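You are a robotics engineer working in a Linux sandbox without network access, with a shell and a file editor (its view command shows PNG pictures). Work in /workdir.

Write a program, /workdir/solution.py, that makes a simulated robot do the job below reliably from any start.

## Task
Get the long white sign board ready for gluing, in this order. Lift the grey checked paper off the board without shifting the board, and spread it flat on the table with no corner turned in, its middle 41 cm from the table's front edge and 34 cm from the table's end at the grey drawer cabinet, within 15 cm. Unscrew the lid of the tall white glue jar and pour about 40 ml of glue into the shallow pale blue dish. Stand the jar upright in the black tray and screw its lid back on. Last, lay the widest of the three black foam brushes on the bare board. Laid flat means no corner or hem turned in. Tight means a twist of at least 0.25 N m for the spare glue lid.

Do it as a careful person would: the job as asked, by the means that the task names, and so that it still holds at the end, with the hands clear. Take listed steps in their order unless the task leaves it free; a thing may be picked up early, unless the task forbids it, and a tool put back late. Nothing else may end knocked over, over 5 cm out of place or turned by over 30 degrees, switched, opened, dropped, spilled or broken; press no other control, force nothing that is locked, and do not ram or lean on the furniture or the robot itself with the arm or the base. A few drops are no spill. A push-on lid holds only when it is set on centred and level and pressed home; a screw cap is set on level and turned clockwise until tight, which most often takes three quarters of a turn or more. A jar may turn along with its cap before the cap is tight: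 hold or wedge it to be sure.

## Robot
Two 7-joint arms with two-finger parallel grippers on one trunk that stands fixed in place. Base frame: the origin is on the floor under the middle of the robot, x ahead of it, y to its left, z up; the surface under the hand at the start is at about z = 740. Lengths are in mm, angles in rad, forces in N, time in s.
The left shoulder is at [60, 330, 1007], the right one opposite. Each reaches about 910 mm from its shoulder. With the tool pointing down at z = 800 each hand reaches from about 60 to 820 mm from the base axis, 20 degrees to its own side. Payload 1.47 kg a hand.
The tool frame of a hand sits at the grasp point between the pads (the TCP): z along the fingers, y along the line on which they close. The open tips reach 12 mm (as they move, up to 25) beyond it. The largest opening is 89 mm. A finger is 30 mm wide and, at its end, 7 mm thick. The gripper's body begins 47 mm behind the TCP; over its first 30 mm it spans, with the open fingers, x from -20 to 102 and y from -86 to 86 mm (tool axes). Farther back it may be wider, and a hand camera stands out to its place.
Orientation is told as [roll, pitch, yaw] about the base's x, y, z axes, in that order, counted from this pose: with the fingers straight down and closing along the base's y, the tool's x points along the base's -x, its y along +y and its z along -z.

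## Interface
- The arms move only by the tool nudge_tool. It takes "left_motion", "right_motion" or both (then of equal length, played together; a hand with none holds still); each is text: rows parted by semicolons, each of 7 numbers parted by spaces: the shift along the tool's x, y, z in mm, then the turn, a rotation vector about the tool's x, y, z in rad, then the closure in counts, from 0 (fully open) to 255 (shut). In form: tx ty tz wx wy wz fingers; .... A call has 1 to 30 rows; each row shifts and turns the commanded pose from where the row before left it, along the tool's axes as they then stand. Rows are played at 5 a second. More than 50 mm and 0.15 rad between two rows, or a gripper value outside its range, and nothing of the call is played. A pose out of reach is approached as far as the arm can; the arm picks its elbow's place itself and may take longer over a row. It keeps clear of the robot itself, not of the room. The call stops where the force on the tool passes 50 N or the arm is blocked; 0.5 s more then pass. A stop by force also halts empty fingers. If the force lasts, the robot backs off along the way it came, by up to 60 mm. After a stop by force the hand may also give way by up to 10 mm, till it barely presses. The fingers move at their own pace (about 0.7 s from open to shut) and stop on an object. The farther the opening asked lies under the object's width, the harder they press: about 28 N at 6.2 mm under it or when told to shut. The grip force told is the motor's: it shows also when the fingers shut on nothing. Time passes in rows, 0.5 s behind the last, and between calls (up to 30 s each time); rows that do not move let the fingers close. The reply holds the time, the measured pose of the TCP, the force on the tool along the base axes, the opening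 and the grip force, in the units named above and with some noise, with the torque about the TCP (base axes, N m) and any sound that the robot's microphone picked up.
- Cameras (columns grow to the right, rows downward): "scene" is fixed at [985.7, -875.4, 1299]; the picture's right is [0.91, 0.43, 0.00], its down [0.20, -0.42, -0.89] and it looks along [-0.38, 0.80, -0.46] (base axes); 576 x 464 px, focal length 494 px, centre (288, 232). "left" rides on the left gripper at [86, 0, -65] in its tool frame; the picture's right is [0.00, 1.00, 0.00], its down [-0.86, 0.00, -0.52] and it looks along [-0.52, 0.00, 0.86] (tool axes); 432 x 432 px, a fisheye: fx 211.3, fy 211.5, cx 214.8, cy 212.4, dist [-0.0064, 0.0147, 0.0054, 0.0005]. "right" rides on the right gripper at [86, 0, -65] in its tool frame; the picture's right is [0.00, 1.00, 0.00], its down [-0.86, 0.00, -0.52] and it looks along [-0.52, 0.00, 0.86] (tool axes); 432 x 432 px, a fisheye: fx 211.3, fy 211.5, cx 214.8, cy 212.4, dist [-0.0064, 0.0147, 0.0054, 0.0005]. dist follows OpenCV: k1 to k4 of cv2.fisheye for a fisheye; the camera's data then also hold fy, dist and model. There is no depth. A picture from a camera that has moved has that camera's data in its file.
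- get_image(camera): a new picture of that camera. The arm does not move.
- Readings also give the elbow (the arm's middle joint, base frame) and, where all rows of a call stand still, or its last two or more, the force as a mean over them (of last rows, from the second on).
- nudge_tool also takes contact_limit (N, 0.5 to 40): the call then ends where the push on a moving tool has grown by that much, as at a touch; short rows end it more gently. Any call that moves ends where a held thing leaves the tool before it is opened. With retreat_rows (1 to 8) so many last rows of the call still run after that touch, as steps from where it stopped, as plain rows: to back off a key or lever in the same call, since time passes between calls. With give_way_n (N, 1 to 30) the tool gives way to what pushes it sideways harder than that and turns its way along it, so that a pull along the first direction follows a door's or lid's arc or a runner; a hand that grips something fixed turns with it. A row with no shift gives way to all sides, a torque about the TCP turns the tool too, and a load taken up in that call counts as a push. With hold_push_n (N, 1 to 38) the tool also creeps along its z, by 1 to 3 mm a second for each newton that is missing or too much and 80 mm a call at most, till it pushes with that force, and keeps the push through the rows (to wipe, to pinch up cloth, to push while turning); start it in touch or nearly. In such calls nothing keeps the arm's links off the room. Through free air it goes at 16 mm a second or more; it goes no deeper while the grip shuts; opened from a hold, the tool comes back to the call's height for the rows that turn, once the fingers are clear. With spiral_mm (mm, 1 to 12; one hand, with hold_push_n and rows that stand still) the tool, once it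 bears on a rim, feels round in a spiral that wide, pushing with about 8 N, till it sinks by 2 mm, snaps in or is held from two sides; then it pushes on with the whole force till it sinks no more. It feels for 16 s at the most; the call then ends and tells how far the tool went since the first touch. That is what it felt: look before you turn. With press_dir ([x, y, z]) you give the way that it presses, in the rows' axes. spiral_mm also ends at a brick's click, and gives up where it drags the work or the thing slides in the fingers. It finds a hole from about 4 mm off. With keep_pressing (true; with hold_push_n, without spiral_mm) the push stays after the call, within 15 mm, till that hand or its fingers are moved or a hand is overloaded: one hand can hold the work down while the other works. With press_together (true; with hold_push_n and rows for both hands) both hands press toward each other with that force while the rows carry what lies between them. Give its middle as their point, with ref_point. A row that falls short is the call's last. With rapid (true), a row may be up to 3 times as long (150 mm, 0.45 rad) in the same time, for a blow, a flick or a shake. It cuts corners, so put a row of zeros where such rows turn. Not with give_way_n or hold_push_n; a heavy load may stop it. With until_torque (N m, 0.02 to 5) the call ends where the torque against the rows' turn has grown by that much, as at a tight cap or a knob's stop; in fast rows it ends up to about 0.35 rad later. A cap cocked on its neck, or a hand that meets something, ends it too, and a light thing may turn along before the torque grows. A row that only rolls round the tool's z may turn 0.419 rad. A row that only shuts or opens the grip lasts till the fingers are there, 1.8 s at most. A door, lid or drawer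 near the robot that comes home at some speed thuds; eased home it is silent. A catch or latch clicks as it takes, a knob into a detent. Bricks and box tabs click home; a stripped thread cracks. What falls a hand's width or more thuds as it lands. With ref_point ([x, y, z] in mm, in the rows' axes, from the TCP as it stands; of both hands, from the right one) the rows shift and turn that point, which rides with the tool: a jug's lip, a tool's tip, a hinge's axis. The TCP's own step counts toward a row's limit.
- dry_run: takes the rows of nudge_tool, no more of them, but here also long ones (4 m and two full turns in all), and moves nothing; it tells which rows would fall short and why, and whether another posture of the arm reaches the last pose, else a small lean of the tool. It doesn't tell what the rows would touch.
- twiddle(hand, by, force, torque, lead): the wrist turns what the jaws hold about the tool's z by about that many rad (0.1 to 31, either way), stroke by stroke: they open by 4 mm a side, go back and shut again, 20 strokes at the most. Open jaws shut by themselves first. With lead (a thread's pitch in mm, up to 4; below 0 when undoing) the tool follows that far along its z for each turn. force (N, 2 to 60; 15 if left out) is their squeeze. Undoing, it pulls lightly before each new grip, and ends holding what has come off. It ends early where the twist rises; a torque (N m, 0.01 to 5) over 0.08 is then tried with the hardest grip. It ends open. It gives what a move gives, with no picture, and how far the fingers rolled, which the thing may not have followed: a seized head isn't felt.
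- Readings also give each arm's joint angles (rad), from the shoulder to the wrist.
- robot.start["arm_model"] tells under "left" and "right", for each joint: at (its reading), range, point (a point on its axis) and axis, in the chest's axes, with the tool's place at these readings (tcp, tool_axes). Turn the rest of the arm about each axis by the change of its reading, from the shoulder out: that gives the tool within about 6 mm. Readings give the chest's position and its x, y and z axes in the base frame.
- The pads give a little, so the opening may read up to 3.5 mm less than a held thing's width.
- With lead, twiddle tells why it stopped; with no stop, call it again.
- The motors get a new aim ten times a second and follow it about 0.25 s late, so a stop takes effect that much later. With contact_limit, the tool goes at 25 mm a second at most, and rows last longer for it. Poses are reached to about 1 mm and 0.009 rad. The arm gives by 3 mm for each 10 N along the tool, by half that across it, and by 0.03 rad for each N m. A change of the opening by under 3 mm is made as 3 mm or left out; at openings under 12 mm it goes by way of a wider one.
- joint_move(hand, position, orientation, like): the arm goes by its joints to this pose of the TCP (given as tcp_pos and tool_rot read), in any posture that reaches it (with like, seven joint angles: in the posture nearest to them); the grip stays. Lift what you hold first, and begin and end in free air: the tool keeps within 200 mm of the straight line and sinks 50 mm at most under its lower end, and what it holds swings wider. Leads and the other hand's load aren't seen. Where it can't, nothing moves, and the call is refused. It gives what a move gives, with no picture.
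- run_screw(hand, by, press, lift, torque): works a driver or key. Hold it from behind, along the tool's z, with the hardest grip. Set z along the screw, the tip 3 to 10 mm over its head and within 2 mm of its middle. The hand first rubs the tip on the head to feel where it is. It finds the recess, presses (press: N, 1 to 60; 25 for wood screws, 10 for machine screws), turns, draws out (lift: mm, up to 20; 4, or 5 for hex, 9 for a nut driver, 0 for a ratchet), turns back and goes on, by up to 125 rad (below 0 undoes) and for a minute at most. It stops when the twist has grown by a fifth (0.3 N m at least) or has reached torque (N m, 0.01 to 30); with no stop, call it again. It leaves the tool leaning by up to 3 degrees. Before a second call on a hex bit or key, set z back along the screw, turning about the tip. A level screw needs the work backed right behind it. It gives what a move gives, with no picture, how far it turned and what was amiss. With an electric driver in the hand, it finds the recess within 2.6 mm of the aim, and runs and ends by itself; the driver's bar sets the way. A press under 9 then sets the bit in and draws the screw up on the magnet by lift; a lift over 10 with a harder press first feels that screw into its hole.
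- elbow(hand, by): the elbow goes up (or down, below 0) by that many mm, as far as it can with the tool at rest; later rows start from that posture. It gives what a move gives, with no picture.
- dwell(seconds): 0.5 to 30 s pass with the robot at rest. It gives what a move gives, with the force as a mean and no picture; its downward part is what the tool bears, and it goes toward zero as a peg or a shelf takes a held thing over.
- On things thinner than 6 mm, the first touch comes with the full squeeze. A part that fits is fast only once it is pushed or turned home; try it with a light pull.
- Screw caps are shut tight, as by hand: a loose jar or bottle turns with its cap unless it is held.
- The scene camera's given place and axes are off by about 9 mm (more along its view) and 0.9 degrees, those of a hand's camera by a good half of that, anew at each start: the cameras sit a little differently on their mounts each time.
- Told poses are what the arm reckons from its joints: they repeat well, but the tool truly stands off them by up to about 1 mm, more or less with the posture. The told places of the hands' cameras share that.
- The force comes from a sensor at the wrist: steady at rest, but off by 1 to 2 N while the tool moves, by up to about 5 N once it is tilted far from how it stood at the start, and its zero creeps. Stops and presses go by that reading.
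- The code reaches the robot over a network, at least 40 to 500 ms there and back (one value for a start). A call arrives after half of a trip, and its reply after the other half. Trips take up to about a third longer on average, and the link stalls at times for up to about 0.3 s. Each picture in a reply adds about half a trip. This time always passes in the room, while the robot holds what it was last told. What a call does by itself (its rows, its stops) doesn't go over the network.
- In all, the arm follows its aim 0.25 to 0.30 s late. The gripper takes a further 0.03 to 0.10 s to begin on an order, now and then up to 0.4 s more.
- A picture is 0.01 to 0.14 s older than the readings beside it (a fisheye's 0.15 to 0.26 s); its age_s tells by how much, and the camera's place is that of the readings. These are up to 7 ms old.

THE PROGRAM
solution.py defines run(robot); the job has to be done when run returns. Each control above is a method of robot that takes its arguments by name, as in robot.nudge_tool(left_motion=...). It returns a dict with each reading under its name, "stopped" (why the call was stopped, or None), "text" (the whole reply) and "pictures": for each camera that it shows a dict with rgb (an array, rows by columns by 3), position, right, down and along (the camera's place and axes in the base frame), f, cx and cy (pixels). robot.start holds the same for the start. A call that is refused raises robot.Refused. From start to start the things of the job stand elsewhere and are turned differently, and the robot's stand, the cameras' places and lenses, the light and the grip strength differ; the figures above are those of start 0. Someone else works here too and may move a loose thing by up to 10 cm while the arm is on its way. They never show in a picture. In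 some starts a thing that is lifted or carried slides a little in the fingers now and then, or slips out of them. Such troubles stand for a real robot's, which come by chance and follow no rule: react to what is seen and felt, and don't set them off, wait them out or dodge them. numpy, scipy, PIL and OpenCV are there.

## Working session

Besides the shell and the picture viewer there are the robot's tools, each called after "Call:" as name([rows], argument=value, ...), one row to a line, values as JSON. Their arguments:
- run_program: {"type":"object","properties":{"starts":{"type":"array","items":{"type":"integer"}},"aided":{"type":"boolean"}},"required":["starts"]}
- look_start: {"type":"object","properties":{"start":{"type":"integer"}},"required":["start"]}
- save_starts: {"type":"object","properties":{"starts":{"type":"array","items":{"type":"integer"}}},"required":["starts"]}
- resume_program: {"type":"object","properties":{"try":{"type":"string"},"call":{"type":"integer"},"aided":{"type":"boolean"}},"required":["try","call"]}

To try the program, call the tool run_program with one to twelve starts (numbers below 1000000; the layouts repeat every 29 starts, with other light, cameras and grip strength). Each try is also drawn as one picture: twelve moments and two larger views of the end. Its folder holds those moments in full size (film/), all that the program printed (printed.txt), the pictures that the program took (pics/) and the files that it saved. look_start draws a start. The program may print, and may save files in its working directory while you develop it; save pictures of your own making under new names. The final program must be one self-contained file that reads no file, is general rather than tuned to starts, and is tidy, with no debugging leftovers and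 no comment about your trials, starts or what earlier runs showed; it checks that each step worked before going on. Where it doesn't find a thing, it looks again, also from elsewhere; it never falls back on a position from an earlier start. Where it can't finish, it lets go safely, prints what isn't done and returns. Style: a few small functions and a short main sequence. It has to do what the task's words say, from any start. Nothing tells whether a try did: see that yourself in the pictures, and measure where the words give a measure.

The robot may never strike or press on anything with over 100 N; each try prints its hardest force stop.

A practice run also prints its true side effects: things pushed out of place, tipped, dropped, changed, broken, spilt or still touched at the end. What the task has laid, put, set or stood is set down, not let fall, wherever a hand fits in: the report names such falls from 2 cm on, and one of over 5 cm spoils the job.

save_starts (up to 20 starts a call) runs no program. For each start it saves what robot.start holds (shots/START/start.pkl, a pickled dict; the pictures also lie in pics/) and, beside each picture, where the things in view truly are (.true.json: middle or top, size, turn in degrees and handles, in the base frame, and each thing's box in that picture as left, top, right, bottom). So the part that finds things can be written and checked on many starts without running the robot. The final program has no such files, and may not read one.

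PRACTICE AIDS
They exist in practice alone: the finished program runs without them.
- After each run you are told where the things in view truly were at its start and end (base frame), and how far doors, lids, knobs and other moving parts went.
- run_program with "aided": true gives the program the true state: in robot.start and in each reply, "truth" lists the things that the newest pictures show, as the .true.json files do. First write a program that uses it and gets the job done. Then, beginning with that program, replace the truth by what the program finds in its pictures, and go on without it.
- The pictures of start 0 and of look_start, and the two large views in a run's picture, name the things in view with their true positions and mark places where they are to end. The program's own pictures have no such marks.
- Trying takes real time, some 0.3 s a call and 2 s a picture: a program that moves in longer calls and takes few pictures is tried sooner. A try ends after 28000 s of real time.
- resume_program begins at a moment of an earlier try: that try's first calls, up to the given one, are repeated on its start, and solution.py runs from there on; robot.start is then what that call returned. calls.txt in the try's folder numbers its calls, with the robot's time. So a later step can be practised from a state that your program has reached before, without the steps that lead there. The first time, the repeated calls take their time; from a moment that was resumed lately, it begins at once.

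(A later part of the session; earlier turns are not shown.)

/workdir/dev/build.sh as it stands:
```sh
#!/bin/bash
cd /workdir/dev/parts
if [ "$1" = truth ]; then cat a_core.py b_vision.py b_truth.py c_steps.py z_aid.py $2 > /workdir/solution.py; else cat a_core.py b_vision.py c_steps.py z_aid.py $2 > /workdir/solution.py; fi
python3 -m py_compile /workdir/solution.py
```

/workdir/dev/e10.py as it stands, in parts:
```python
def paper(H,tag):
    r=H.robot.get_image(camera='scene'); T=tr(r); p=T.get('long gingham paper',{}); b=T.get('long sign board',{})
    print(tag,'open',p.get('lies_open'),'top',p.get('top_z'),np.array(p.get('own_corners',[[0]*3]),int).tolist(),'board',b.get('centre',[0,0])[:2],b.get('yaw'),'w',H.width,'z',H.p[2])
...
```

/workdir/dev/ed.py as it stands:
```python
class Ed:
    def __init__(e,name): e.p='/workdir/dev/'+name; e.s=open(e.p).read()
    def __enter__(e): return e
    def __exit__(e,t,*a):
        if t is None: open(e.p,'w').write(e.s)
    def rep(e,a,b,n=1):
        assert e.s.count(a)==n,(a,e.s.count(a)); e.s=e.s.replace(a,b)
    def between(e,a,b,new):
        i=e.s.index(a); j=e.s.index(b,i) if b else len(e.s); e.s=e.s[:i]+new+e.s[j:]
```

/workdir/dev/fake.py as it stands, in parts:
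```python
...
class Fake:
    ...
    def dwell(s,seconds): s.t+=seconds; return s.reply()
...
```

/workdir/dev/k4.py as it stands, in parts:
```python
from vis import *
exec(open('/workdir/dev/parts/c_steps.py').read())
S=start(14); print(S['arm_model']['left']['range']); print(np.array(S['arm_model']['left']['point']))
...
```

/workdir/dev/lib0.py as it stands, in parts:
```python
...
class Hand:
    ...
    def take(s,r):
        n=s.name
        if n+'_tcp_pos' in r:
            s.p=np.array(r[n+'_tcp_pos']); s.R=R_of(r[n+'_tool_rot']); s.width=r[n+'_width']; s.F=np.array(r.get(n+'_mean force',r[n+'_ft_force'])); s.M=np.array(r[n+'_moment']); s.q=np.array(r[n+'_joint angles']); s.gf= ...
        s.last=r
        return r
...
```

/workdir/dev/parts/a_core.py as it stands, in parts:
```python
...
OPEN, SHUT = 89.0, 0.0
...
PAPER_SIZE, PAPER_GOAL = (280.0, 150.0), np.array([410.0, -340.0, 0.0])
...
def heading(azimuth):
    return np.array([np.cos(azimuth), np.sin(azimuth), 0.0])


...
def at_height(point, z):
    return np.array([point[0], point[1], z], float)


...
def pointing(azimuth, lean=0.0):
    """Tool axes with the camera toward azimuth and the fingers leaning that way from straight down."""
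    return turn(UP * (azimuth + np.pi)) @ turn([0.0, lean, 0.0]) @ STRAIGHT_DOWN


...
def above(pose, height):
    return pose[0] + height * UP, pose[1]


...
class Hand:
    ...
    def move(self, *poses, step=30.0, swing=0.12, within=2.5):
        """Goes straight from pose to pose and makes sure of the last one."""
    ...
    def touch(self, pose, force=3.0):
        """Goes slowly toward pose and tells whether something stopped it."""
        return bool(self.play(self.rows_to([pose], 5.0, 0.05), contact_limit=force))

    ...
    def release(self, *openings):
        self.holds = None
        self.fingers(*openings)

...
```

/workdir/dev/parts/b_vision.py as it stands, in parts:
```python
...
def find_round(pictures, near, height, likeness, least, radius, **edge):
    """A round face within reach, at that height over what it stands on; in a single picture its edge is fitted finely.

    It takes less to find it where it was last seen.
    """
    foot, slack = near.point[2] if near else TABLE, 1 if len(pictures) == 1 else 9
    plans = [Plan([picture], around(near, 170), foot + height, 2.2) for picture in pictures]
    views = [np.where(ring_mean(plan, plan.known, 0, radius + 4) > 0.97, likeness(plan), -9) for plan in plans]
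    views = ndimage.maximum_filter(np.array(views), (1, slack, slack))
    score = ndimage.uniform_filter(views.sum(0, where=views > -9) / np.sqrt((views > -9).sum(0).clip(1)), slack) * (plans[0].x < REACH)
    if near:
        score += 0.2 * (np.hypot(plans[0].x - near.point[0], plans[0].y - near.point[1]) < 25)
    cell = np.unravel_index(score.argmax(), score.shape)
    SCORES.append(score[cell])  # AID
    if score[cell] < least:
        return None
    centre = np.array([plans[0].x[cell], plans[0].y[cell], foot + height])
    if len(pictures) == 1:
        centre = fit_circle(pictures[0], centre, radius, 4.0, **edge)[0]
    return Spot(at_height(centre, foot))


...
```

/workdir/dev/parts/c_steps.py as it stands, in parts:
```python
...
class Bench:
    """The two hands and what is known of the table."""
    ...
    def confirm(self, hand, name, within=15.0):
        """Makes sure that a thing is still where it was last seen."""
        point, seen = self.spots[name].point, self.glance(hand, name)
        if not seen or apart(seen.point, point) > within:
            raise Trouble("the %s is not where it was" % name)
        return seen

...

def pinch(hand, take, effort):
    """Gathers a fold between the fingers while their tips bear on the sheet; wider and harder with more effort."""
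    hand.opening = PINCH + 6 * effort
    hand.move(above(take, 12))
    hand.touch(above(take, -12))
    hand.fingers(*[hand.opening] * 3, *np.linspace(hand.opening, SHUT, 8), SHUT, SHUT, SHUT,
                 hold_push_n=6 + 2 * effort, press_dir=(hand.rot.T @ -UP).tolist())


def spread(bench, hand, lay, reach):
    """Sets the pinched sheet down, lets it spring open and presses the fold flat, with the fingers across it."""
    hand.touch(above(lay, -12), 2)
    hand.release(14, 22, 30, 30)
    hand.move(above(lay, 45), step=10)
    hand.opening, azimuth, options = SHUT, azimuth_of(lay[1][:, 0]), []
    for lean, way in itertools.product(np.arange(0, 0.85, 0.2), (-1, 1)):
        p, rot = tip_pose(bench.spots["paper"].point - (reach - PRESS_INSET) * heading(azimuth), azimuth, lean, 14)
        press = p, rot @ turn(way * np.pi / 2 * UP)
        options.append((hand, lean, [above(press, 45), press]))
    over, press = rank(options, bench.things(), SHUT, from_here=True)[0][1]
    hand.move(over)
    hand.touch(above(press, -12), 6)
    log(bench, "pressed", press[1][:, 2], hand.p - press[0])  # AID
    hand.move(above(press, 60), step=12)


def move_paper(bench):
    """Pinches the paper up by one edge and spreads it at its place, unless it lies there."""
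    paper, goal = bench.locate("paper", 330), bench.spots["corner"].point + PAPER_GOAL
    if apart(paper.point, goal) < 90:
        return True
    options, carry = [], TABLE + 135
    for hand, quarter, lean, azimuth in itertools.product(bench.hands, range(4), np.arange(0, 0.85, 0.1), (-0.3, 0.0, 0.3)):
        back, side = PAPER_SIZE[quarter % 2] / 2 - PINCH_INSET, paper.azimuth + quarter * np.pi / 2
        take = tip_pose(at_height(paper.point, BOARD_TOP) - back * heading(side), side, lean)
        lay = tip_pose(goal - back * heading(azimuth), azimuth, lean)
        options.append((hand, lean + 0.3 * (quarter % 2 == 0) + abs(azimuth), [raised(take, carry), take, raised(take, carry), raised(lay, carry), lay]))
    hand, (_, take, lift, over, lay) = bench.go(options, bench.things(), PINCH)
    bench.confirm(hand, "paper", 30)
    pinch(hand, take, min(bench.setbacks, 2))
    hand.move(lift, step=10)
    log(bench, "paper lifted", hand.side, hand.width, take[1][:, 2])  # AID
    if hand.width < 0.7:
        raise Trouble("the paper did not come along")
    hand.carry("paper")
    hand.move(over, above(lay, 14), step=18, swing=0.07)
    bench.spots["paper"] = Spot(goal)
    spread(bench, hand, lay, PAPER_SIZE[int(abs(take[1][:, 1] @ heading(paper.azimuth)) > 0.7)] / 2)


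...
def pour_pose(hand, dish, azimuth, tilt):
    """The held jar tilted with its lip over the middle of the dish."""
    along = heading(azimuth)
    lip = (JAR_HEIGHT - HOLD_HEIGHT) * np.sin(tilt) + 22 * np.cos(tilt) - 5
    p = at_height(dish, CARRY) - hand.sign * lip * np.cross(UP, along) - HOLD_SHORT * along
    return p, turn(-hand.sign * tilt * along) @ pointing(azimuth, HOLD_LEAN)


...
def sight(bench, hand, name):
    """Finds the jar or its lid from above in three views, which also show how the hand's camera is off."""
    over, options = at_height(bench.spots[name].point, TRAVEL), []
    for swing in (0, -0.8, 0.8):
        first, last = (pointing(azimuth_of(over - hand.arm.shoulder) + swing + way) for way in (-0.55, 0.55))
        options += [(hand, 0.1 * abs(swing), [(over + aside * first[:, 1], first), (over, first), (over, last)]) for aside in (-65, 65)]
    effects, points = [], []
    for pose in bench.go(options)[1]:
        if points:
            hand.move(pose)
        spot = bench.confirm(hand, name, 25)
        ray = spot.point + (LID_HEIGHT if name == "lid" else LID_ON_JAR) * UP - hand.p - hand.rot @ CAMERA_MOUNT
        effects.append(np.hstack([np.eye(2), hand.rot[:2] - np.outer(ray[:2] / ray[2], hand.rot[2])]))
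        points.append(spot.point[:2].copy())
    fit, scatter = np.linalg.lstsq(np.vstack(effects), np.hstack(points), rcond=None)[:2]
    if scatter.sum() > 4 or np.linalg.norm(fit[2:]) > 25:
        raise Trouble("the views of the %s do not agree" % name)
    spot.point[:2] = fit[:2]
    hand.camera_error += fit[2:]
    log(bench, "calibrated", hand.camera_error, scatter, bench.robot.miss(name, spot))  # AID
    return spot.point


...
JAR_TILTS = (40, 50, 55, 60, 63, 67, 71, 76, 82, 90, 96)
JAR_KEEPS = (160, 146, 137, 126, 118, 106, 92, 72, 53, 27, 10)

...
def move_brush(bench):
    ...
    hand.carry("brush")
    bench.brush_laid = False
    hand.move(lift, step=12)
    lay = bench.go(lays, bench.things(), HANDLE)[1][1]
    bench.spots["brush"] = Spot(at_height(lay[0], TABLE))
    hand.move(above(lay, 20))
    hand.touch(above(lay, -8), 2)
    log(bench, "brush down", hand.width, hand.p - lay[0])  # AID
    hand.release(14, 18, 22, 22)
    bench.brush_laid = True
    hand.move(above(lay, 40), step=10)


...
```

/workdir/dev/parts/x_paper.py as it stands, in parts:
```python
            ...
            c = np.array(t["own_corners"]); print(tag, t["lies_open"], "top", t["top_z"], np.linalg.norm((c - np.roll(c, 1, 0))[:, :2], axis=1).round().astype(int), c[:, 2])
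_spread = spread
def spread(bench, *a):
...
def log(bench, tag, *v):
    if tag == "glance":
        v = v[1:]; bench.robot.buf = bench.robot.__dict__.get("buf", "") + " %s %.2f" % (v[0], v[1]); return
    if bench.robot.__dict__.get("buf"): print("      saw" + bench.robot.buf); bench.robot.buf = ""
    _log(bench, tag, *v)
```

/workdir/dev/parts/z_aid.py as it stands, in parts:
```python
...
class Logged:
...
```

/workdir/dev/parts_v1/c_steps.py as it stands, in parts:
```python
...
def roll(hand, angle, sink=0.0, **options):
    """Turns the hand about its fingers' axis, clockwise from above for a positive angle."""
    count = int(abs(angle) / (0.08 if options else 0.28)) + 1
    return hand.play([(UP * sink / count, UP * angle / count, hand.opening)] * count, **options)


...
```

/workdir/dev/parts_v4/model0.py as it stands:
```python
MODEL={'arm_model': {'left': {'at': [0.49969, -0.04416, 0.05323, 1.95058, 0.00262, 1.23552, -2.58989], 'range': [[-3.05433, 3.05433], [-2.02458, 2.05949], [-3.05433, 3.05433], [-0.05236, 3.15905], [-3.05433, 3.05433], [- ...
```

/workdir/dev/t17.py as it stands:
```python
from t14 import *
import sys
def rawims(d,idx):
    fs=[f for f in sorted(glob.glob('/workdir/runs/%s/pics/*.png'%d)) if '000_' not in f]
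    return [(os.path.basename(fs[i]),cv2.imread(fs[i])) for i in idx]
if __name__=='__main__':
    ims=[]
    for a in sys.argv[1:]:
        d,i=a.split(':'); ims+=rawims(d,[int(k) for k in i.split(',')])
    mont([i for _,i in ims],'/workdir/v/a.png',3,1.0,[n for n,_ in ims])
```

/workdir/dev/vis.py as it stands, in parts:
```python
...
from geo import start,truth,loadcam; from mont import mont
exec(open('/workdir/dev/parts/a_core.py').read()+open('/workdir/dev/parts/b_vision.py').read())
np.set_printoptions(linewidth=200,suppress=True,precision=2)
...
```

```bash
cd /workdir/dev; cat parts/x_dump.py; cat parts/model0.py | cut -c1-200; ls /workdir/runs/049_start49/pics | grep png | tail -4; python3 t17.py 049_start49:-1,-2,-3 049_start46:9,-2 049_start49:9; grep -n "" /workdir/runs/049_start46/calls.txt | sed -n 105,116p | cut -c1-110
```

```text
def run(robot):
    robot = Logged(robot); robot.start = {**robot.start, **MODEL, **robot.dwell(seconds=0.5)}
    b = Bench(robot); holder, turner = b.hands; holder.opening = turner.opening = SHUT
    dish = np.array([480., -60, 740]); azimuth = holder.azimuth; home = holder.pose
    def weigh():
        for _ in range(3):
            r = robot.dwell(seconds=2); print("weigh", r["time_s"], r["left_mean force"], r["left_moment"])
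    weigh()
    side = dish + [0, 140, 0]
    holder.move(pour_pose(holder, side, azimuth, 0.7), step=15, swing=0.06)
    holder.move(pour_pose(holder, side, azimuth, 2.0), swing=0.04); robot.dwell(seconds=12)
    holder.move(pour_pose(holder, side, azimuth, 0.7), swing=0.1); holder.move(home, step=15)
    weigh()

MODEL={'arm_model': {'left': {'at': [0.49969, -0.04416, 0.05323, 1.95058, 0.00262, 1.23552, -2.58989], 'range': [[-3.05433, 3.05433], [-2.02458, 2.05949], [-3.05433, 3.05433], [-0.05236, 3.15905], [-3
211_right.png
215_right.png
231_right.png
235_right.png
105:105 204.6 s get_image
106:106 206.0 s nudge_tool
107:107 211.7 s dwell
108:108 211.8 s get_image
109:109 214.5 s nudge_tool
110:110 217.1 s dwell
111:111 217.2 s get_image
112:112 219.6 s nudge_tool
113:113 221.4 s nudge_tool
114:114 224.2 s joint_move
115:115 227.9 s nudge_tool
116:116 232.5 s joint_move
```

View /workdir/v/a.png

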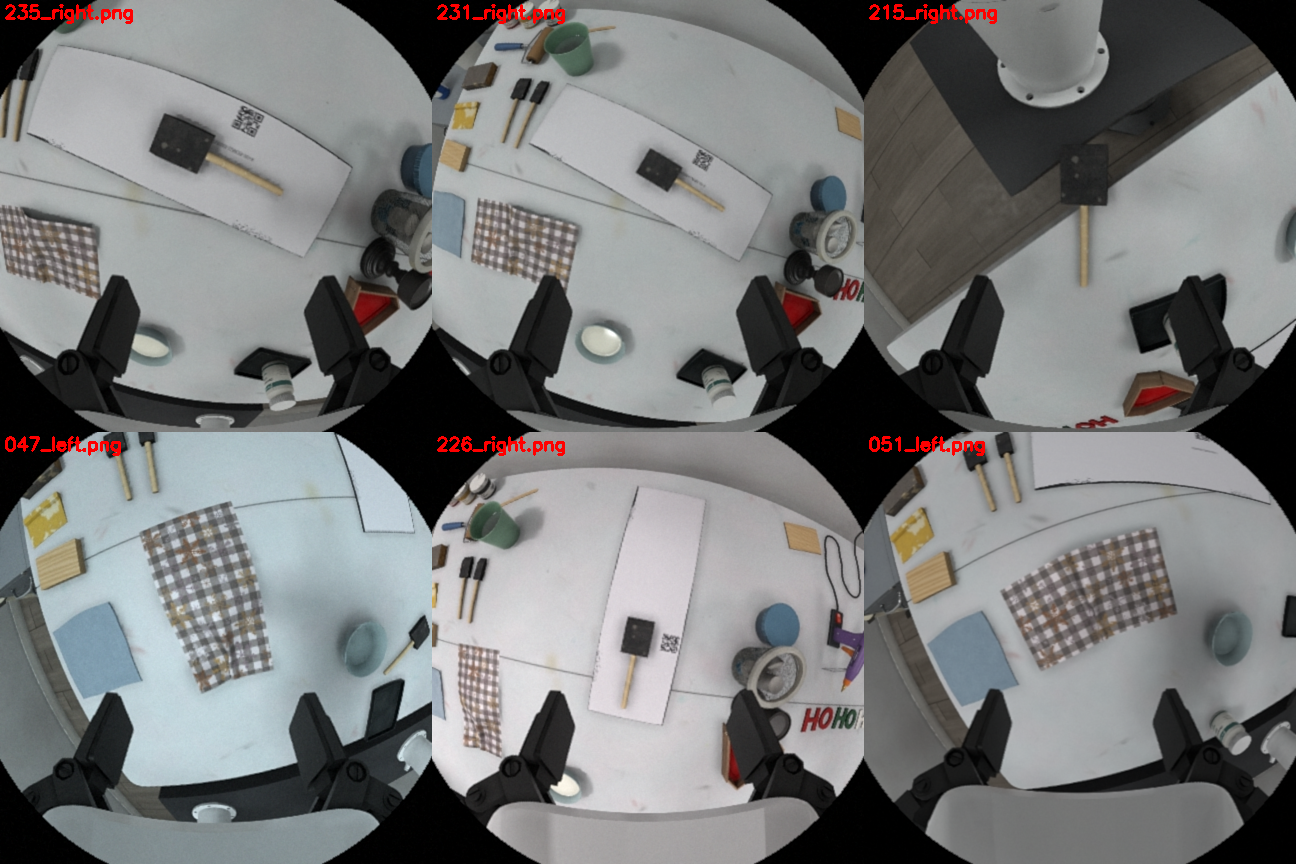

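```bash
cd /workdir/dev; python3 - <<'E'
from ed import Ed
with Ed('parts/c_steps.py') as e:
    e.rep('''    hand.release(14, 18, 22, 22)
    bench.brush_laid = True
    hand.move(above(lay, 40), step=10)
''','''    hand.release(15, 15, 15)
    bench.brush_laid, hand.opening = True, 22.0
    hand.move((hand.p - 40 * hand.rot[:, 2], hand.rot), step=8)
''')
    e.rep('''    hand.move(above(lay, 45), step=10)
    hand.opening, azimuth''','''    hand.move(above(lay, 45), step=10)
    log(bench, "let go")  # AID
    hand.opening, azimuth''')
E
cat > parts/x_paper2.py <<'E'

import os
def show(robot, tag):
    for t in robot.get_image(camera="scene")["truth"]:
        if "paper" in t["name"]:
            c = np.array(t["own_corners"]); print(tag, t["lies_open"], "top", t["top_z"], np.linalg.norm((c - np.roll(c, 1, 0))[:, :2], axis=1).round().astype(int), c[:, 2].astype(int) - 740)
_log = log
def log(bench, tag, *v):
    if tag in ("let go", "pressed"): show(bench.robot, tag)
    elif tag not in ("glance", "survey"): _log(bench, tag, *v)
N = int(os.getcwd().split("start")[-1].split("/")[0])
PINCH, PINCH_INSET, PRESS_INSET = [(22.0, 20.0, 20.0), (30.0, 20.0, 20.0)][N // 29 % 2]
print("variant", PINCH)
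SKIP = ("unscrew", "pour", "stand_jar", "screw_on", "move_brush")
E
bash build.sh dev x_paper2.py
```

```text
(no output)
```

Call:
run_program(starts=[49,78,46,75,42,71], aided=true)

```text
start 49: the program ran to its end; ended at 106 s after 39 calls; force stops 0; side effects: none; picture: runs/050_start49/film.png
truly, at the start (base frame, mm): long gingham paper middle [822.0, -191.0, 745.0], its own corners [[710.0, -304.0, 745.0], [854.0, -346.0, 745.0], [933.0, -78.0, 745.0], [789.0, -35.0, 745.0]], 100% lying open; left of the table top [635.0, 120.0, 740.0], turned -90.0 degrees; spare glue jar middle [276.0, -87.0, 788.0], turned 174.0 degrees; glue dish middle [480.0, -110.0, 757.0], turned -90.0 degrees; black drip tray top [443.0, -380.0, 743.0], turned 162.0 degrees; wide foam brush middle [261.0, -430.0, 745.0], turned 144.0 degrees; long sign board middle [842.0, -106.0, 742.0], turned -13.0 degrees; black drip tray middle [443.0, -379.0, 748.0], turned 162.0 degrees; house-shaped wooden box middle [643.0, -489.0, 758.0], turned -130.0 degrees; red house plaque middle [639.0, -493.0, 749.0], turned -130.0 degrees; black candle holder middle [737.0, -480.0, 799.0], turned -90.0 degrees; spare glue lid middle [276.0, -87.0, 832.0], turned 174.0 degrees; masking tape roll middle [818.0, -461.0, 849.0], turned -55.0 degrees; round foam dauber head middle [802.0, -472.0, 804.0]; short foam dauber head middle [817.0, -442.0, 793.0]; mesh pen cup middle [818.0, -461.0, 792.0], turned -90.0 degrees
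truly, at the end (base frame, mm): long gingham paper middle [624.0, 123.0, 744.0], its own corners [[548.0, -10.0, 741.0], [698.0, -15.0, 741.0], [696.0, 261.0, 740.0], [546.0, 256.0, 740.0]], 99% lying open; left of the table top [635.0, 120.0, 740.0], turned -90.0 degrees; spare glue jar middle [276.0, -87.0, 788.0], turned 174.0 degrees; glue dish middle [480.0, -110.0, 757.0], turned -90.0 degrees; black drip tray top [443.0, -380.0, 743.0], turned 162.0 degrees; wide foam brush middle [261.0, -431.0, 745.0], turned 144.0 degrees; long sign board middle [842.0, -106.0, 742.0], turned -13.0 degrees; wide foam brush head middle [197.0, -385.0, 746.0]; black drip tray middle [443.0, -379.0, 748.0], turned 162.0 degrees
variant 30.0
  66.7 #24 paper lifted right 1.6 [ 0.19 -0.07 -0.98]
let go 0.97 top 762.0 [257 150 276 150] [1 0 0 0]
pressed 0.95 top 794.0 [273 149 263 149] [ 1 13 13  0]

start 78: the program ran to its end; ended at 101 s after 40 calls; force stops 0; side effects: none; picture: runs/050_start78/film.png
truly, at the start (base frame, mm): long gingham paper middle [822.0, -191.0, 745.0], its own corners [[710.0, -304.0, 745.0], [854.0, -346.0, 745.0], [933.0, -78.0, 745.0], [789.0, -35.0, 745.0]], 100% lying open; left of the table top [635.0, 120.0, 740.0], turned -90.0 degrees; spare glue jar middle [276.0, -87.0, 788.0], turned 174.0 degrees; glue dish middle [480.0, -110.0, 757.0], turned -90.0 degrees; black drip tray top [443.0, -380.0, 743.0], turned 162.0 degrees; wide foam brush middle [261.0, -430.0, 745.0], turned 144.0 degrees; long sign board middle [842.0, -106.0, 742.0], turned -13.0 degrees; black drip tray middle [443.0, -379.0, 748.0], turned 162.0 degrees; spare glue lid middle [276.0, -87.0, 832.0], turned 174.0 degrees; wide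 foam brush head middle [197.0, -385.0, 746.0]; house-shaped wooden box middle [643.0, -489.0, 758.0], turned -130.0 degrees; red house plaque middle [639.0, -493.0, 749.0], turned -130.0 degrees; black candle holder middle [737.0, -480.0, 799.0], turned -90.0 degrees; blue rag middle [589.0, 366.0, 743.0], its own corners [[507.0, 436.0, 743.0], [519.0, 289.0, 743.0], [665.0, 297.0, 746.0], [654.0, 444.0, 743.0]], 100% lying open; masking tape roll middle [818.0, -461.0, 849.0], turned -55.0 degrees
truly, at the end (base frame, mm): long gingham paper middle [630.0, 132.0, 743.0], its own corners [[558.0, -6.0, 740.0], [708.0, -5.0, 741.0], [701.0, 272.0, 740.0], [551.0, 267.0, 741.0]], 100% lying open; left of the table top [635.0, 120.0, 740.0], turned -90.0 degrees; spare glue jar middle [276.0, -87.0, 788.0], turned 174.0 degrees; glue dish middle [480.0, -110.0, 757.0], turned -90.0 degrees; black drip tray top [443.0, -380.0, 743.0], turned 162.0 degrees; wide foam brush middle [261.0, -431.0, 745.0], turned 144.0 degrees; long sign board middle [842.0, -106.0, 742.0], turned -13.0 degrees; wide foam brush head middle [197.0, -385.0, 746.0]; black drip tray middle [443.0, -379.0, 748.0], turned 162.0 degrees
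variant 22.0
  63.6 #24 paper lifted right 1.6 [ 0.19 -0.06 -0.98]
let go 1.0 top 757.0 [266 150 278 149] [0 0 0 0]
pressed 0.99 top 770.0 [275 149 275 149] [1 9 5 0]

start 46: the program ran to its end; ended at 94 s after 39 calls; force stops 0; side effects: none; picture: runs/050_start46/film.png
truly, at the start (base frame, mm): long gingham paper middle [833.0, -188.0, 745.0], its own corners [[701.0, -99.0, 745.0], [686.0, -248.0, 745.0], [964.0, -277.0, 745.0], [980.0, -128.0, 745.0]], 100% lying open; left of the table top [635.0, 170.0, 740.0], turned -90.0 degrees; spare glue jar middle [433.0, -377.0, 788.0], turned 3.0 degrees; glue dish middle [480.0, -60.0, 757.0], turned -90.0 degrees; black drip tray top [288.0, -150.0, 743.0], turned 88.0 degrees; wide foam brush middle [421.0, -179.0, 746.0], turned -60.0 degrees; long sign board middle [920.0, -192.0, 742.0], turned -92.0 degrees; spare glue lid middle [433.0, -377.0, 832.0], turned 3.0 degrees; wide foam brush head middle [460.0, -247.0, 747.0]; black drip tray middle [289.0, -150.0, 748.0], turned 88.0 degrees
truly, at the end (base frame, mm): long gingham paper middle [623.0, 195.0, 743.0], its own corners [[484.0, 261.0, 764.0], [484.0, 119.0, 741.0], [764.0, 124.0, 740.0], [760.0, 274.0, 740.0]], 100% lying open; left of the table top [635.0, 170.0, 740.0], turned -90.0 degrees; spare glue jar middle [433.0, -377.0, 788.0], turned 3.0 degrees; glue dish middle [480.0, -60.0, 757.0], turned -90.0 degrees; black drip tray top [288.0, -150.0, 743.0], turned 88.0 degrees; wide foam brush middle [421.0, -179.0, 746.0], turned -60.0 degrees; long sign board middle [920.0, -192.0, 742.0], turned -92.0 degrees; spare glue lid middle [433.0, -377.0, 832.0], turned 3.0 degrees
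variant 30.0
  60.4 #24 paper lifted right 1.7 [ 0.  0. -1.]
let go 0.99 top 763.0 [280 134 279 150] [6 0 0 0]
pressed 1.0 top 767.0 [275 143 276 150] [27  4  0  0]

start 75: the program ran to its end; ended at 94 s after 40 calls; force stops 0; side effects: none; picture: runs/050_start75/film.png
truly, at the start (base frame, mm): long gingham paper middle [833.0, -188.0, 745.0], its own corners [[701.0, -99.0, 745.0], [686.0, -248.0, 745.0], [964.0, -277.0, 745.0], [980.0, -128.0, 745.0]], 100% lying open; left of the table top [635.0, 170.0, 740.0], turned -90.0 degrees; spare glue jar middle [433.0, -377.0, 788.0], turned 3.0 degrees; glue dish middle [480.0, -60.0, 757.0], turned -90.0 degrees; black drip tray top [288.0, -150.0, 743.0], turned 88.0 degrees; wide foam brush middle [421.0, -179.0, 746.0], turned -60.0 degrees; long sign board middle [920.0, -192.0, 742.0], turned -92.0 degrees; spare glue lid middle [433.0, -377.0, 832.0], turned 3.0 degrees; house-shaped wooden box middle [643.0, -439.0, 758.0], turned -130.0 degrees; red house plaque middle [639.0, -443.0, 749.0], turned -130.0 degrees; wide foam brush head middle [460.0, -247.0, 747.0]; black drip tray middle [289.0, -150.0, 748.0], turned 88.0 degrees; black candle holder middle [737.0, -430.0, 799.0], turned -90.0 degrees; masking tape roll middle [818.0, -412.0, 849.0], turned -55.0 degrees; blue rag middle [589.0, 416.0, 743.0], its own corners [[507.0, 486.0, 743.0], [519.0, 339.0, 743.0], [665.0, 347.0, 746.0], [654.0, 494.0, 743.0]], 100% lying open; round foam dauber head middle [802.0, -422.0, 804.0]
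truly, at the end (base frame, mm): long gingham paper middle [631.0, 183.0, 746.0], its own corners [[499.0, 243.0, 783.0], [493.0, 107.0, 741.0], [773.0, 113.0, 740.0], [767.0, 263.0, 740.0]], 100% lying open; left of the table top [635.0, 170.0, 740.0], turned -90.0 degrees; spare glue jar middle [433.0, -377.0, 788.0], turned 3.0 degrees; glue dish middle [480.0, -60.0, 757.0], turned -90.0 degrees; black drip tray top [288.0, -150.0, 743.0], turned 88.0 degrees; wide foam brush middle [421.0, -179.0, 746.0], turned -60.0 degrees; long sign board middle [920.0, -192.0, 742.0], turned -92.0 degrees; spare glue lid middle [433.0, -377.0, 832.0], turned 3.0 degrees
variant 22.0
  60.5 #24 paper lifted right 2.8 [ 0.  0. -1.]
let go 0.99 top 756.0 [279 133 279 150] [6 1 0 0]
pressed 0.97 top 772.0 [272 138 270 150] [32  0  1  0]

start 42: the program ran to its end; ended at 91 s after 42 calls; force stops 0; side effects: none; picture: runs/050_start42/film.png
truly, at the start (base frame, mm): long gingham paper middle [995.0, -139.0, 745.0], its own corners [[1149.0, -177.0, 745.0], [1112.0, -32.0, 745.0], [841.0, -101.0, 745.0], [878.0, -247.0, 745.0]], 100% lying open; left of the table top [635.0, 170.0, 740.0], turned -90.0 degrees; spare glue jar middle [336.0, -31.0, 788.0], turned -16.0 degrees; glue dish middle [480.0, -60.0, 757.0], turned -90.0 degrees; black drip tray top [409.0, -328.0, 743.0], turned -8.0 degrees; wide foam brush middle [297.0, -506.0, 746.0], turned -12.0 degrees; long sign board middle [912.0, -165.0, 742.0], turned 108.0 degrees; spare glue lid middle [336.0, -31.0, 832.0], turned -16.0 degrees; black drip tray middle [409.0, -330.0, 748.0], turned -8.0 degrees; house-shaped wooden box middle [643.0, -439.0, 758.0], turned -130.0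 degrees; red house plaque middle [639.0, -443.0, 749.0], turned -130.0 degrees; wide foam brush head middle [374.0, -523.0, 747.0]; black candle holder middle [737.0, -430.0, 799.0], turned -90.0 degrees; masking tape roll middle [818.0, -412.0, 849.0], turned -55.0 degrees; round foam dauber head middle [802.0, -422.0, 804.0]; blue rag middle [589.0, 416.0, 743.0], its own corners [[507.0, 486.0, 743.0], [519.0, 339.0, 743.0], [665.0, 347.0, 746.0], [654.0, 494.0, 743.0]], 100% lying open
truly, at the end (base frame, mm): long gingham paper middle [632.0, 177.0, 743.0], its own corners [[774.0, 107.0, 740.0], [768.0, 257.0, 740.0], [493.0, 239.0, 765.0], [494.0, 99.0, 744.0]], 100% lying open; left of the table top [635.0, 170.0, 740.0], turned -90.0 degrees; spare glue jar middle [336.0, -31.0, 788.0], turned -16.0 degrees; glue dish middle [480.0, -60.0, 757.0], turned -90.0 degrees; black drip tray top [409.0, -328.0, 743.0], turned -8.0 degrees; wide foam brush middle [297.0, -506.0, 746.0], turned -12.0 degrees; long sign board middle [912.0, -165.0, 742.0], turned 108.0 degrees; wide foam brush head middle [374.0, -523.0, 747.0]; black drip tray middle [409.0, -330.0, 748.0], turned -8.0 degrees
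variant 30.0
  54.8 #25 paper lifted right 1.7 [ 0.62  0.17 -0.76]
let go 1.0 top 761.0 [280 150 276 134] [ 0  0 18  1]
pressed 1.0 top 777.0 [279 150 274 133] [ 0  0 37  8]

start 71: the program ran to its end; ended at 129 s after 56 calls; force stops 0; side effects: none; picture: runs/050_start71/film.png
truly, at the start (base frame, mm): long gingham paper middle [995.0, -139.0, 745.0], its own corners [[1149.0, -177.0, 745.0], [1112.0, -32.0, 745.0], [841.0, -101.0, 745.0], [878.0, -247.0, 745.0]], 100% lying open; left of the table top [635.0, 170.0, 740.0], turned -90.0 degrees; spare glue jar middle [336.0, -31.0, 788.0], turned -16.0 degrees; glue dish middle [480.0, -60.0, 757.0], turned -90.0 degrees; black drip tray top [409.0, -328.0, 743.0], turned -8.0 degrees; wide foam brush middle [297.0, -506.0, 746.0], turned -12.0 degrees; long sign board middle [912.0, -165.0, 742.0], turned 108.0 degrees; spare glue lid middle [336.0, -31.0, 832.0], turned -16.0 degrees; black drip tray middle [409.0, -330.0, 748.0], turned -8.0 degrees; wide foam brush head middle [374.0, -523.0, 747.0]
truly, at the end (base frame, mm): long gingham paper middle [635.0, 196.0, 742.0], its own corners [[779.0, 130.0, 740.0], [769.0, 280.0, 740.0], [490.0, 259.0, 746.0], [500.0, 114.0, 751.0]], 100% lying open; left of the table top [635.0, 170.0, 740.0], turned -90.0 degrees; spare glue jar middle [336.0, -31.0, 788.0], turned -16.0 degrees; glue dish middle [480.0, -60.0, 757.0], turned -90.0 degrees; black drip tray top [409.0, -328.0, 743.0], turned -8.0 degrees; wide foam brush middle [297.0, -506.0, 746.0], turned -12.0 degrees; long sign board middle [912.0, -165.0, 742.0], turned 108.0 degrees; wide foam brush head middle [374.0, -523.0, 747.0]; black drip tray middle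 [409.0, -330.0, 748.0], turned -8.0 degrees
variant 22.0
  60.6 #25 paper lifted right 0.0 [ 0.62  0.17 -0.76]
  60.6 #25 TROUBLE move_paper the paper did not come along
  92.7 #40 paper lifted right 1.6 [ 0.6   0.22 -0.76]
let go 1.0 top 757.0 [279 150 280 138] [0 0 3 6]
pressed 1.0 top 756.0 [278 149 280 144] [ 0  0  9 16]
```

```bash
cd /workdir/dev; python3 - <<'E'
from ed import Ed
with Ed('parts/c_steps.py') as e:
    e.between('PINCH, PINCH_INSET', 'def pinch(hand', '''PINCH, PINCH_INSET = 26.0, 20.0


def tip_pose(point, azimuth, lean):
    """The pose in which the lowest edge of the shut fingers lies on point."""
    rot = pointing(azimuth, lean)
    return point - rot @ [-15 * np.sign(lean), 0, 24], rot


''')
    e.between('def spread(', 'def move_paper(', '')
    e.rep('''    spread(bench, hand, lay, PAPER_SIZE[int(abs(take[1][:, 1] @ heading(paper.azimuth)) > 0.7)] / 2)
''','''    hand.touch(above(lay, -12), 2)
    hand.release(14, 22, 30, 30)
    hand.move(above(lay, 60), step=10)
    log(bench, "let go")  # AID
''')
    e.rep('''Gathers a fold between the fingers while their tips bear on the sheet; wider and harder with more effort."""
    hand.opening = PINCH + 6 * effort''','''Gathers a small fold between the fingers while their tips bear on the sheet; a wider one with more effort."""
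    hand.opening = PINCH + 6 * effort''')
    e.rep("hold_push_n=6 + 2 * effort,","hold_push_n=min(6 + effort, 8),")
    e.rep("pinch(hand, take, min(bench.setbacks, 2))","pinch(hand, take, min(bench.setbacks, 3))")
    e.rep("Pinches the paper up by one edge and spreads it at its place, unless it lies there.","Pinches the paper up by one edge and lets it spring open at its place, unless it lies there.")
with Ed('parts/x_paper.py') as e:
    e.between('_spread = spread','_log = log','')
    e.rep('''    if tag == "glance":''','''    if tag == "let go": return show(bench.robot, "   PAPER")
    if tag == "glance":''')
E
cat > parts/x_dump.py <<'E'

def run(robot):
    robot = Logged(robot); robot.start = {**robot.start, **MODEL, **robot.dwell(seconds=0.5)}
    b = Bench(robot); holder = min(b.hands, key=lambda h: abs(h.rot[2, 2])); holder.opening = SHUT
    azimuth = holder.azimuth
    side = at_height(holder.p, 740) + [-130, 0, 0]
    holder.move(pour_pose(holder, side, azimuth, 0.5), step=15, swing=0.06)
    holder.move(pour_pose(holder, side, azimuth, 2.0), swing=0.04); robot.dwell(seconds=12)
    holder.move(pour_pose(holder, side, azimuth, 0.7), swing=0.1)
E
bash build.sh dev "model0.py x_dump.py"; for s in 46 43 42; do echo $s; grep -n "dwell" /workdir/runs/049_start$s/calls.txt | cut -d: -f1 | sed -n '1p;$p' | tr '\n' ' '; done
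```

```text
46
77 110 43
73 106 42
75 111 
```

Call:
resume_program(try="049_start46", call=75, aided=true)

```text
start 46: the program ran to its end; ended at 205 s after 6 calls; force stops 0; side effects: spare glue jar tipped; spilled 106 ml or g; spare glue jar is still touched; spare glue jar/cap is still touched; something was spilt; picture: runs/051_start46/film.png
truly, at the start (base frame, mm): long gingham paper middle [833.0, -188.0, 745.0], its own corners [[701.0, -99.0, 745.0], [686.0, -248.0, 745.0], [964.0, -277.0, 745.0], [980.0, -128.0, 745.0]], 100% lying open; left of the table top [635.0, 170.0, 740.0], turned -90.0 degrees; spare glue jar middle [433.0, -377.0, 788.0], turned 3.0 degrees; glue dish middle [480.0, -60.0, 757.0], turned -90.0 degrees; black drip tray top [288.0, -150.0, 743.0], turned 88.0 degrees; wide foam brush middle [421.0, -179.0, 746.0], turned -60.0 degrees; long sign board middle [920.0, -192.0, 742.0], turned -92.0 degrees; spare glue lid middle [433.0, -377.0, 832.0], turned 3.0 degrees; wide foam brush head middle [460.0, -247.0, 747.0]; black drip tray middle [289.0, -150.0, 748.0], turned 88.0 degrees
truly, at the end (base frame, mm): long gingham paper middle [622.0, 185.0, 747.0], its own corners [[483.0, 239.0, 766.0], [485.0, 115.0, 747.0], [764.0, 118.0, 740.0], [756.0, 267.0, 740.0]], 97% lying open; left of the table top [635.0, 170.0, 740.0], turned -90.0 degrees; spare glue jar middle [292.0, -53.0, 842.0], turned 3.0 degrees; glue dish middle [480.0, -60.0, 757.0], turned -90.0 degrees; black drip tray top [288.0, -150.0, 743.0], turned 88.0 degrees; wide foam brush middle [421.0, -179.0, 746.0], turned -60.0 degrees; long sign board middle [920.0, -192.0, 742.0], turned -92.0 degrees; spare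 glue lid middle [407.0, -194.0, 849.0], turned 69.0 degrees; wide foam brush head middle [460.0, -247.0, 747.0]; black drip tray middle [289.0, -150.0, 748.0], turned 88.0 degrees; house-shaped wooden box middle [643.0, -439.0, 758.0], turned -130.0 degrees; red house plaque middle [639.0, -443.0, 749.0], turned -130.0 degrees; black candle holder middle [737.0, -430.0, 799.0], turned -90.0 degrees
```

Call:
resume_program(try="049_start46", call=112, aided=true)

```text
start 46: the program ran to its end; ended at 250 s after 6 calls; force stops 0; side effects: spare glue jar tipped; spilled 70 ml or g; spare glue jar is still touched; spare glue jar/cap is still touched; something was spilt; picture: runs/052_start46/film.png
truly, at the start (base frame, mm): long gingham paper middle [833.0, -188.0, 745.0], its own corners [[701.0, -99.0, 745.0], [686.0, -248.0, 745.0], [964.0, -277.0, 745.0], [980.0, -128.0, 745.0]], 100% lying open; left of the table top [635.0, 170.0, 740.0], turned -90.0 degrees; spare glue jar middle [433.0, -377.0, 788.0], turned 3.0 degrees; glue dish middle [480.0, -60.0, 757.0], turned -90.0 degrees; black drip tray top [288.0, -150.0, 743.0], turned 88.0 degrees; wide foam brush middle [421.0, -179.0, 746.0], turned -60.0 degrees; long sign board middle [920.0, -192.0, 742.0], turned -92.0 degrees; spare glue lid middle [433.0, -377.0, 832.0], turned 3.0 degrees; wide foam brush head middle [460.0, -247.0, 747.0]; black drip tray middle [289.0, -150.0, 748.0], turned 88.0 degrees
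truly, at the end (base frame, mm): long gingham paper middle [622.0, 185.0, 747.0], its own corners [[483.0, 239.0, 766.0], [485.0, 115.0, 747.0], [764.0, 118.0, 740.0], [756.0, 267.0, 740.0]], 97% lying open; left of the table top [635.0, 170.0, 740.0], turned -90.0 degrees; spare glue jar middle [286.0, -54.0, 843.0], turned 2.0 degrees; glue dish middle [480.0, -60.0, 757.0], turned -90.0 degrees; black drip tray top [288.0, -150.0, 743.0], turned 88.0 degrees; wide foam brush middle [421.0, -179.0, 746.0], turned -60.0 degrees; long sign board middle [920.0, -192.0, 742.0], turned -92.0 degrees; spare glue lid middle [407.0, -194.0, 849.0], turned 69.0 degrees; wide foam brush head middle [460.0, -247.0, 747.0]; black drip tray middle [289.0, -150.0, 748.0], turned 88.0 degrees; house-shaped wooden box middle [643.0, -439.0, 758.0], turned -130.0 degrees; red house plaque middle [639.0, -443.0, 749.0], turned -130.0 degrees; black candle holder middle [737.0, -430.0, 799.0], turned -90.0 degrees
```

Call:
resume_program(try="049_start43", call=71, aided=true)

```text
start 43: the program ran to its end; ended at 194 s after 6 calls; force stops 0; side effects: spare glue jar tipped; spilled 125 ml or g; spare glue jar is still touched; spare glue jar/cap is still touched; something was spilt; picture: runs/053_start43/film.png
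truly, at the start (base frame, mm): long gingham paper middle [790.0, -66.0, 745.0], its own corners [[634.0, -33.0, 745.0], [676.0, -177.0, 745.0], [945.0, -99.0, 745.0], [903.0, 45.0, 745.0]], 100% lying open; left of the table top [635.0, 220.0, 740.0], turned -90.0 degrees; spare glue jar middle [374.0, 28.0, 788.0], turned -53.0 degrees; glue dish middle [480.0, -10.0, 757.0], turned -90.0 degrees; black drip tray top [270.0, -202.0, 743.0], turned -5.0 degrees; wide foam brush middle [259.0, -554.0, 746.0], turned 44.0 degrees; long sign board middle [872.0, -37.0, 742.0], turned -70.0 degrees; spare glue lid middle [374.0, 28.0, 832.0], turned -53.0 degrees; black drip tray middle [270.0, -204.0, 748.0], turned -5.0 degrees; house-shaped wooden box middle [643.0, -389.0, 758.0], turned -130.0 degrees; red house plaque middle [639.0, -393.0, 749.0], turned -130.0 degrees; wide foam brush head middle [316.0, -499.0, 747.0]; black candle holder middle [737.0, -380.0, 799.0], turned -90.0 degrees
truly, at the end (base frame, mm): long gingham paper middle [639.0, 233.0, 746.0], its own corners [[494.0, 281.0, 755.0], [506.0, 155.0, 745.0], [784.0, 174.0, 740.0], [769.0, 323.0, 740.0]], 98% lying open; left of the table top [635.0, 220.0, 740.0], turned -90.0 degrees; spare glue jar middle [295.0, 6.0, 843.0], turned -60.0 degrees; glue dish middle [480.0, -10.0, 757.0], turned -90.0 degrees; black drip tray top [270.0, -202.0, 743.0], turned -5.0 degrees; wide foam brush middle [259.0, -554.0, 746.0], turned 44.0 degrees; long sign board middle [872.0, -37.0, 742.0], turned -70.0 degrees; spare glue lid middle [551.0, -149.0, 849.0], turned -166.0 degrees; black drip tray middle [270.0, -204.0, 748.0], turned -5.0 degrees; house-shaped wooden box middle [643.0, -389.0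, 758.0], turned -130.0 degrees; red house plaque middle [639.0, -393.0, 749.0], turned -130.0 degrees; black candle holder middle [737.0, -380.0, 799.0], turned -90.0 degrees; short foam dauber head middle [817.0, -342.0, 793.0]; round foam dauber head middle [802.0, -372.0, 804.0]; masking tape roll middle [818.0, -362.0, 849.0], turned -55.0 degrees; short foam dauber middle [817.0, -342.0, 758.0], turned -90.0 degrees
```

Call:
resume_program(try="049_start43", call=108, aided=true)

```text
start 43: the program ran to its end; ended at 237 s after 6 calls; force stops 0; side effects: spare glue jar tipped; spilled 88 ml or g; spare glue jar is still touched; spare glue jar/cap is still touched; something was spilt; picture: runs/054_start43/film.png
truly, at the start (base frame, mm): long gingham paper middle [790.0, -66.0, 745.0], its own corners [[634.0, -33.0, 745.0], [676.0, -177.0, 745.0], [945.0, -99.0, 745.0], [903.0, 45.0, 745.0]], 100% lying open; left of the table top [635.0, 220.0, 740.0], turned -90.0 degrees; spare glue jar middle [374.0, 28.0, 788.0], turned -53.0 degrees; glue dish middle [480.0, -10.0, 757.0], turned -90.0 degrees; black drip tray top [270.0, -202.0, 743.0], turned -5.0 degrees; wide foam brush middle [259.0, -554.0, 746.0], turned 44.0 degrees; long sign board middle [872.0, -37.0, 742.0], turned -70.0 degrees; spare glue lid middle [374.0, 28.0, 832.0], turned -53.0 degrees; black drip tray middle [270.0, -204.0, 748.0], turned -5.0 degrees; house-shaped wooden box middle [643.0, -389.0, 758.0], turned -130.0 degrees; red house plaque middle [639.0, -393.0, 749.0], turned -130.0 degrees; wide foam brush head middle [316.0, -499.0, 747.0]; black candle holder middle [737.0, -380.0, 799.0], turned -90.0 degrees
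truly, at the end (base frame, mm): long gingham paper middle [639.0, 233.0, 746.0], its own corners [[494.0, 281.0, 755.0], [506.0, 155.0, 745.0], [784.0, 174.0, 740.0], [769.0, 323.0, 740.0]], 98% lying open; left of the table top [635.0, 220.0, 740.0], turned -90.0 degrees; spare glue jar middle [292.0, 8.0, 843.0], turned -60.0 degrees; glue dish middle [480.0, -10.0, 757.0], turned -90.0 degrees; black drip tray top [270.0, -202.0, 743.0], turned -5.0 degrees; wide foam brush middle [259.0, -554.0, 746.0], turned 44.0 degrees; long sign board middle [872.0, -37.0, 742.0], turned -70.0 degrees; spare glue lid middle [551.0, -149.0, 849.0], turned -166.0 degrees; black drip tray middle [270.0, -204.0, 748.0], turned -5.0 degrees; house-shaped wooden box middle [643.0, -389.0, 758.0], turned -130.0 degrees; red house plaque middle [639.0, -393.0, 749.0], turned -130.0 degrees; black candle holder middle [737.0, -380.0, 799.0], turned -90.0 degrees; short foam dauber head middle [817.0, -342.0, 793.0]; round foam dauber head middle [802.0, -372.0, 804.0]; masking tape roll middle [818.0, -362.0, 849.0], turned -55.0 degrees; short foam dauber middle [817.0, -342.0, 758.0], turned -90.0 degrees
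```

```bash
cd /workdir/dev; python3 - <<'E'
from ed import Ed
with Ed('parts/c_steps.py') as e:
    e.rep('118, 106, 92, 72, 53, 27, 10)','118, 106, 94, 76, 56, 29, 10)')
    e.rep('np.linalg.norm(fit[2:]) > 25','np.linalg.norm(fit[2:]) > 40')
    e.rep('spot = bench.confirm(hand, name, 25)','spot = bench.confirm(hand, name, 35)')
with Ed('parts/b_vision.py') as e:
    e.rep('near.point[1]) < 25)','near.point[1]) < 35)')
E
cat > parts/x_quiet.py <<'E'

import builtins
def print(*a, **k):
    text = " ".join(str(v) for v in a)
    with open("log.txt", "a") as f: f.write(text + "\n")
    if any(w in text for w in ("TROUBLE", "STOP", "Not done", "not clear", "heard", "PAPER")) and "it sank" not in text: builtins.print(text[:150])
E
bash build.sh dev;  KEYS="TROUBLE,rim" OMP_NUM_THREADS=1 timeout 560 python3 fake.py 0 0 13| cut -c1-200; bash build.sh dev "x_paper.py x_quiet.py"
```

```text
0 | t320 calls 150 cpu8 gap45
13 | t322 calls 151 cpu6 gap84
```

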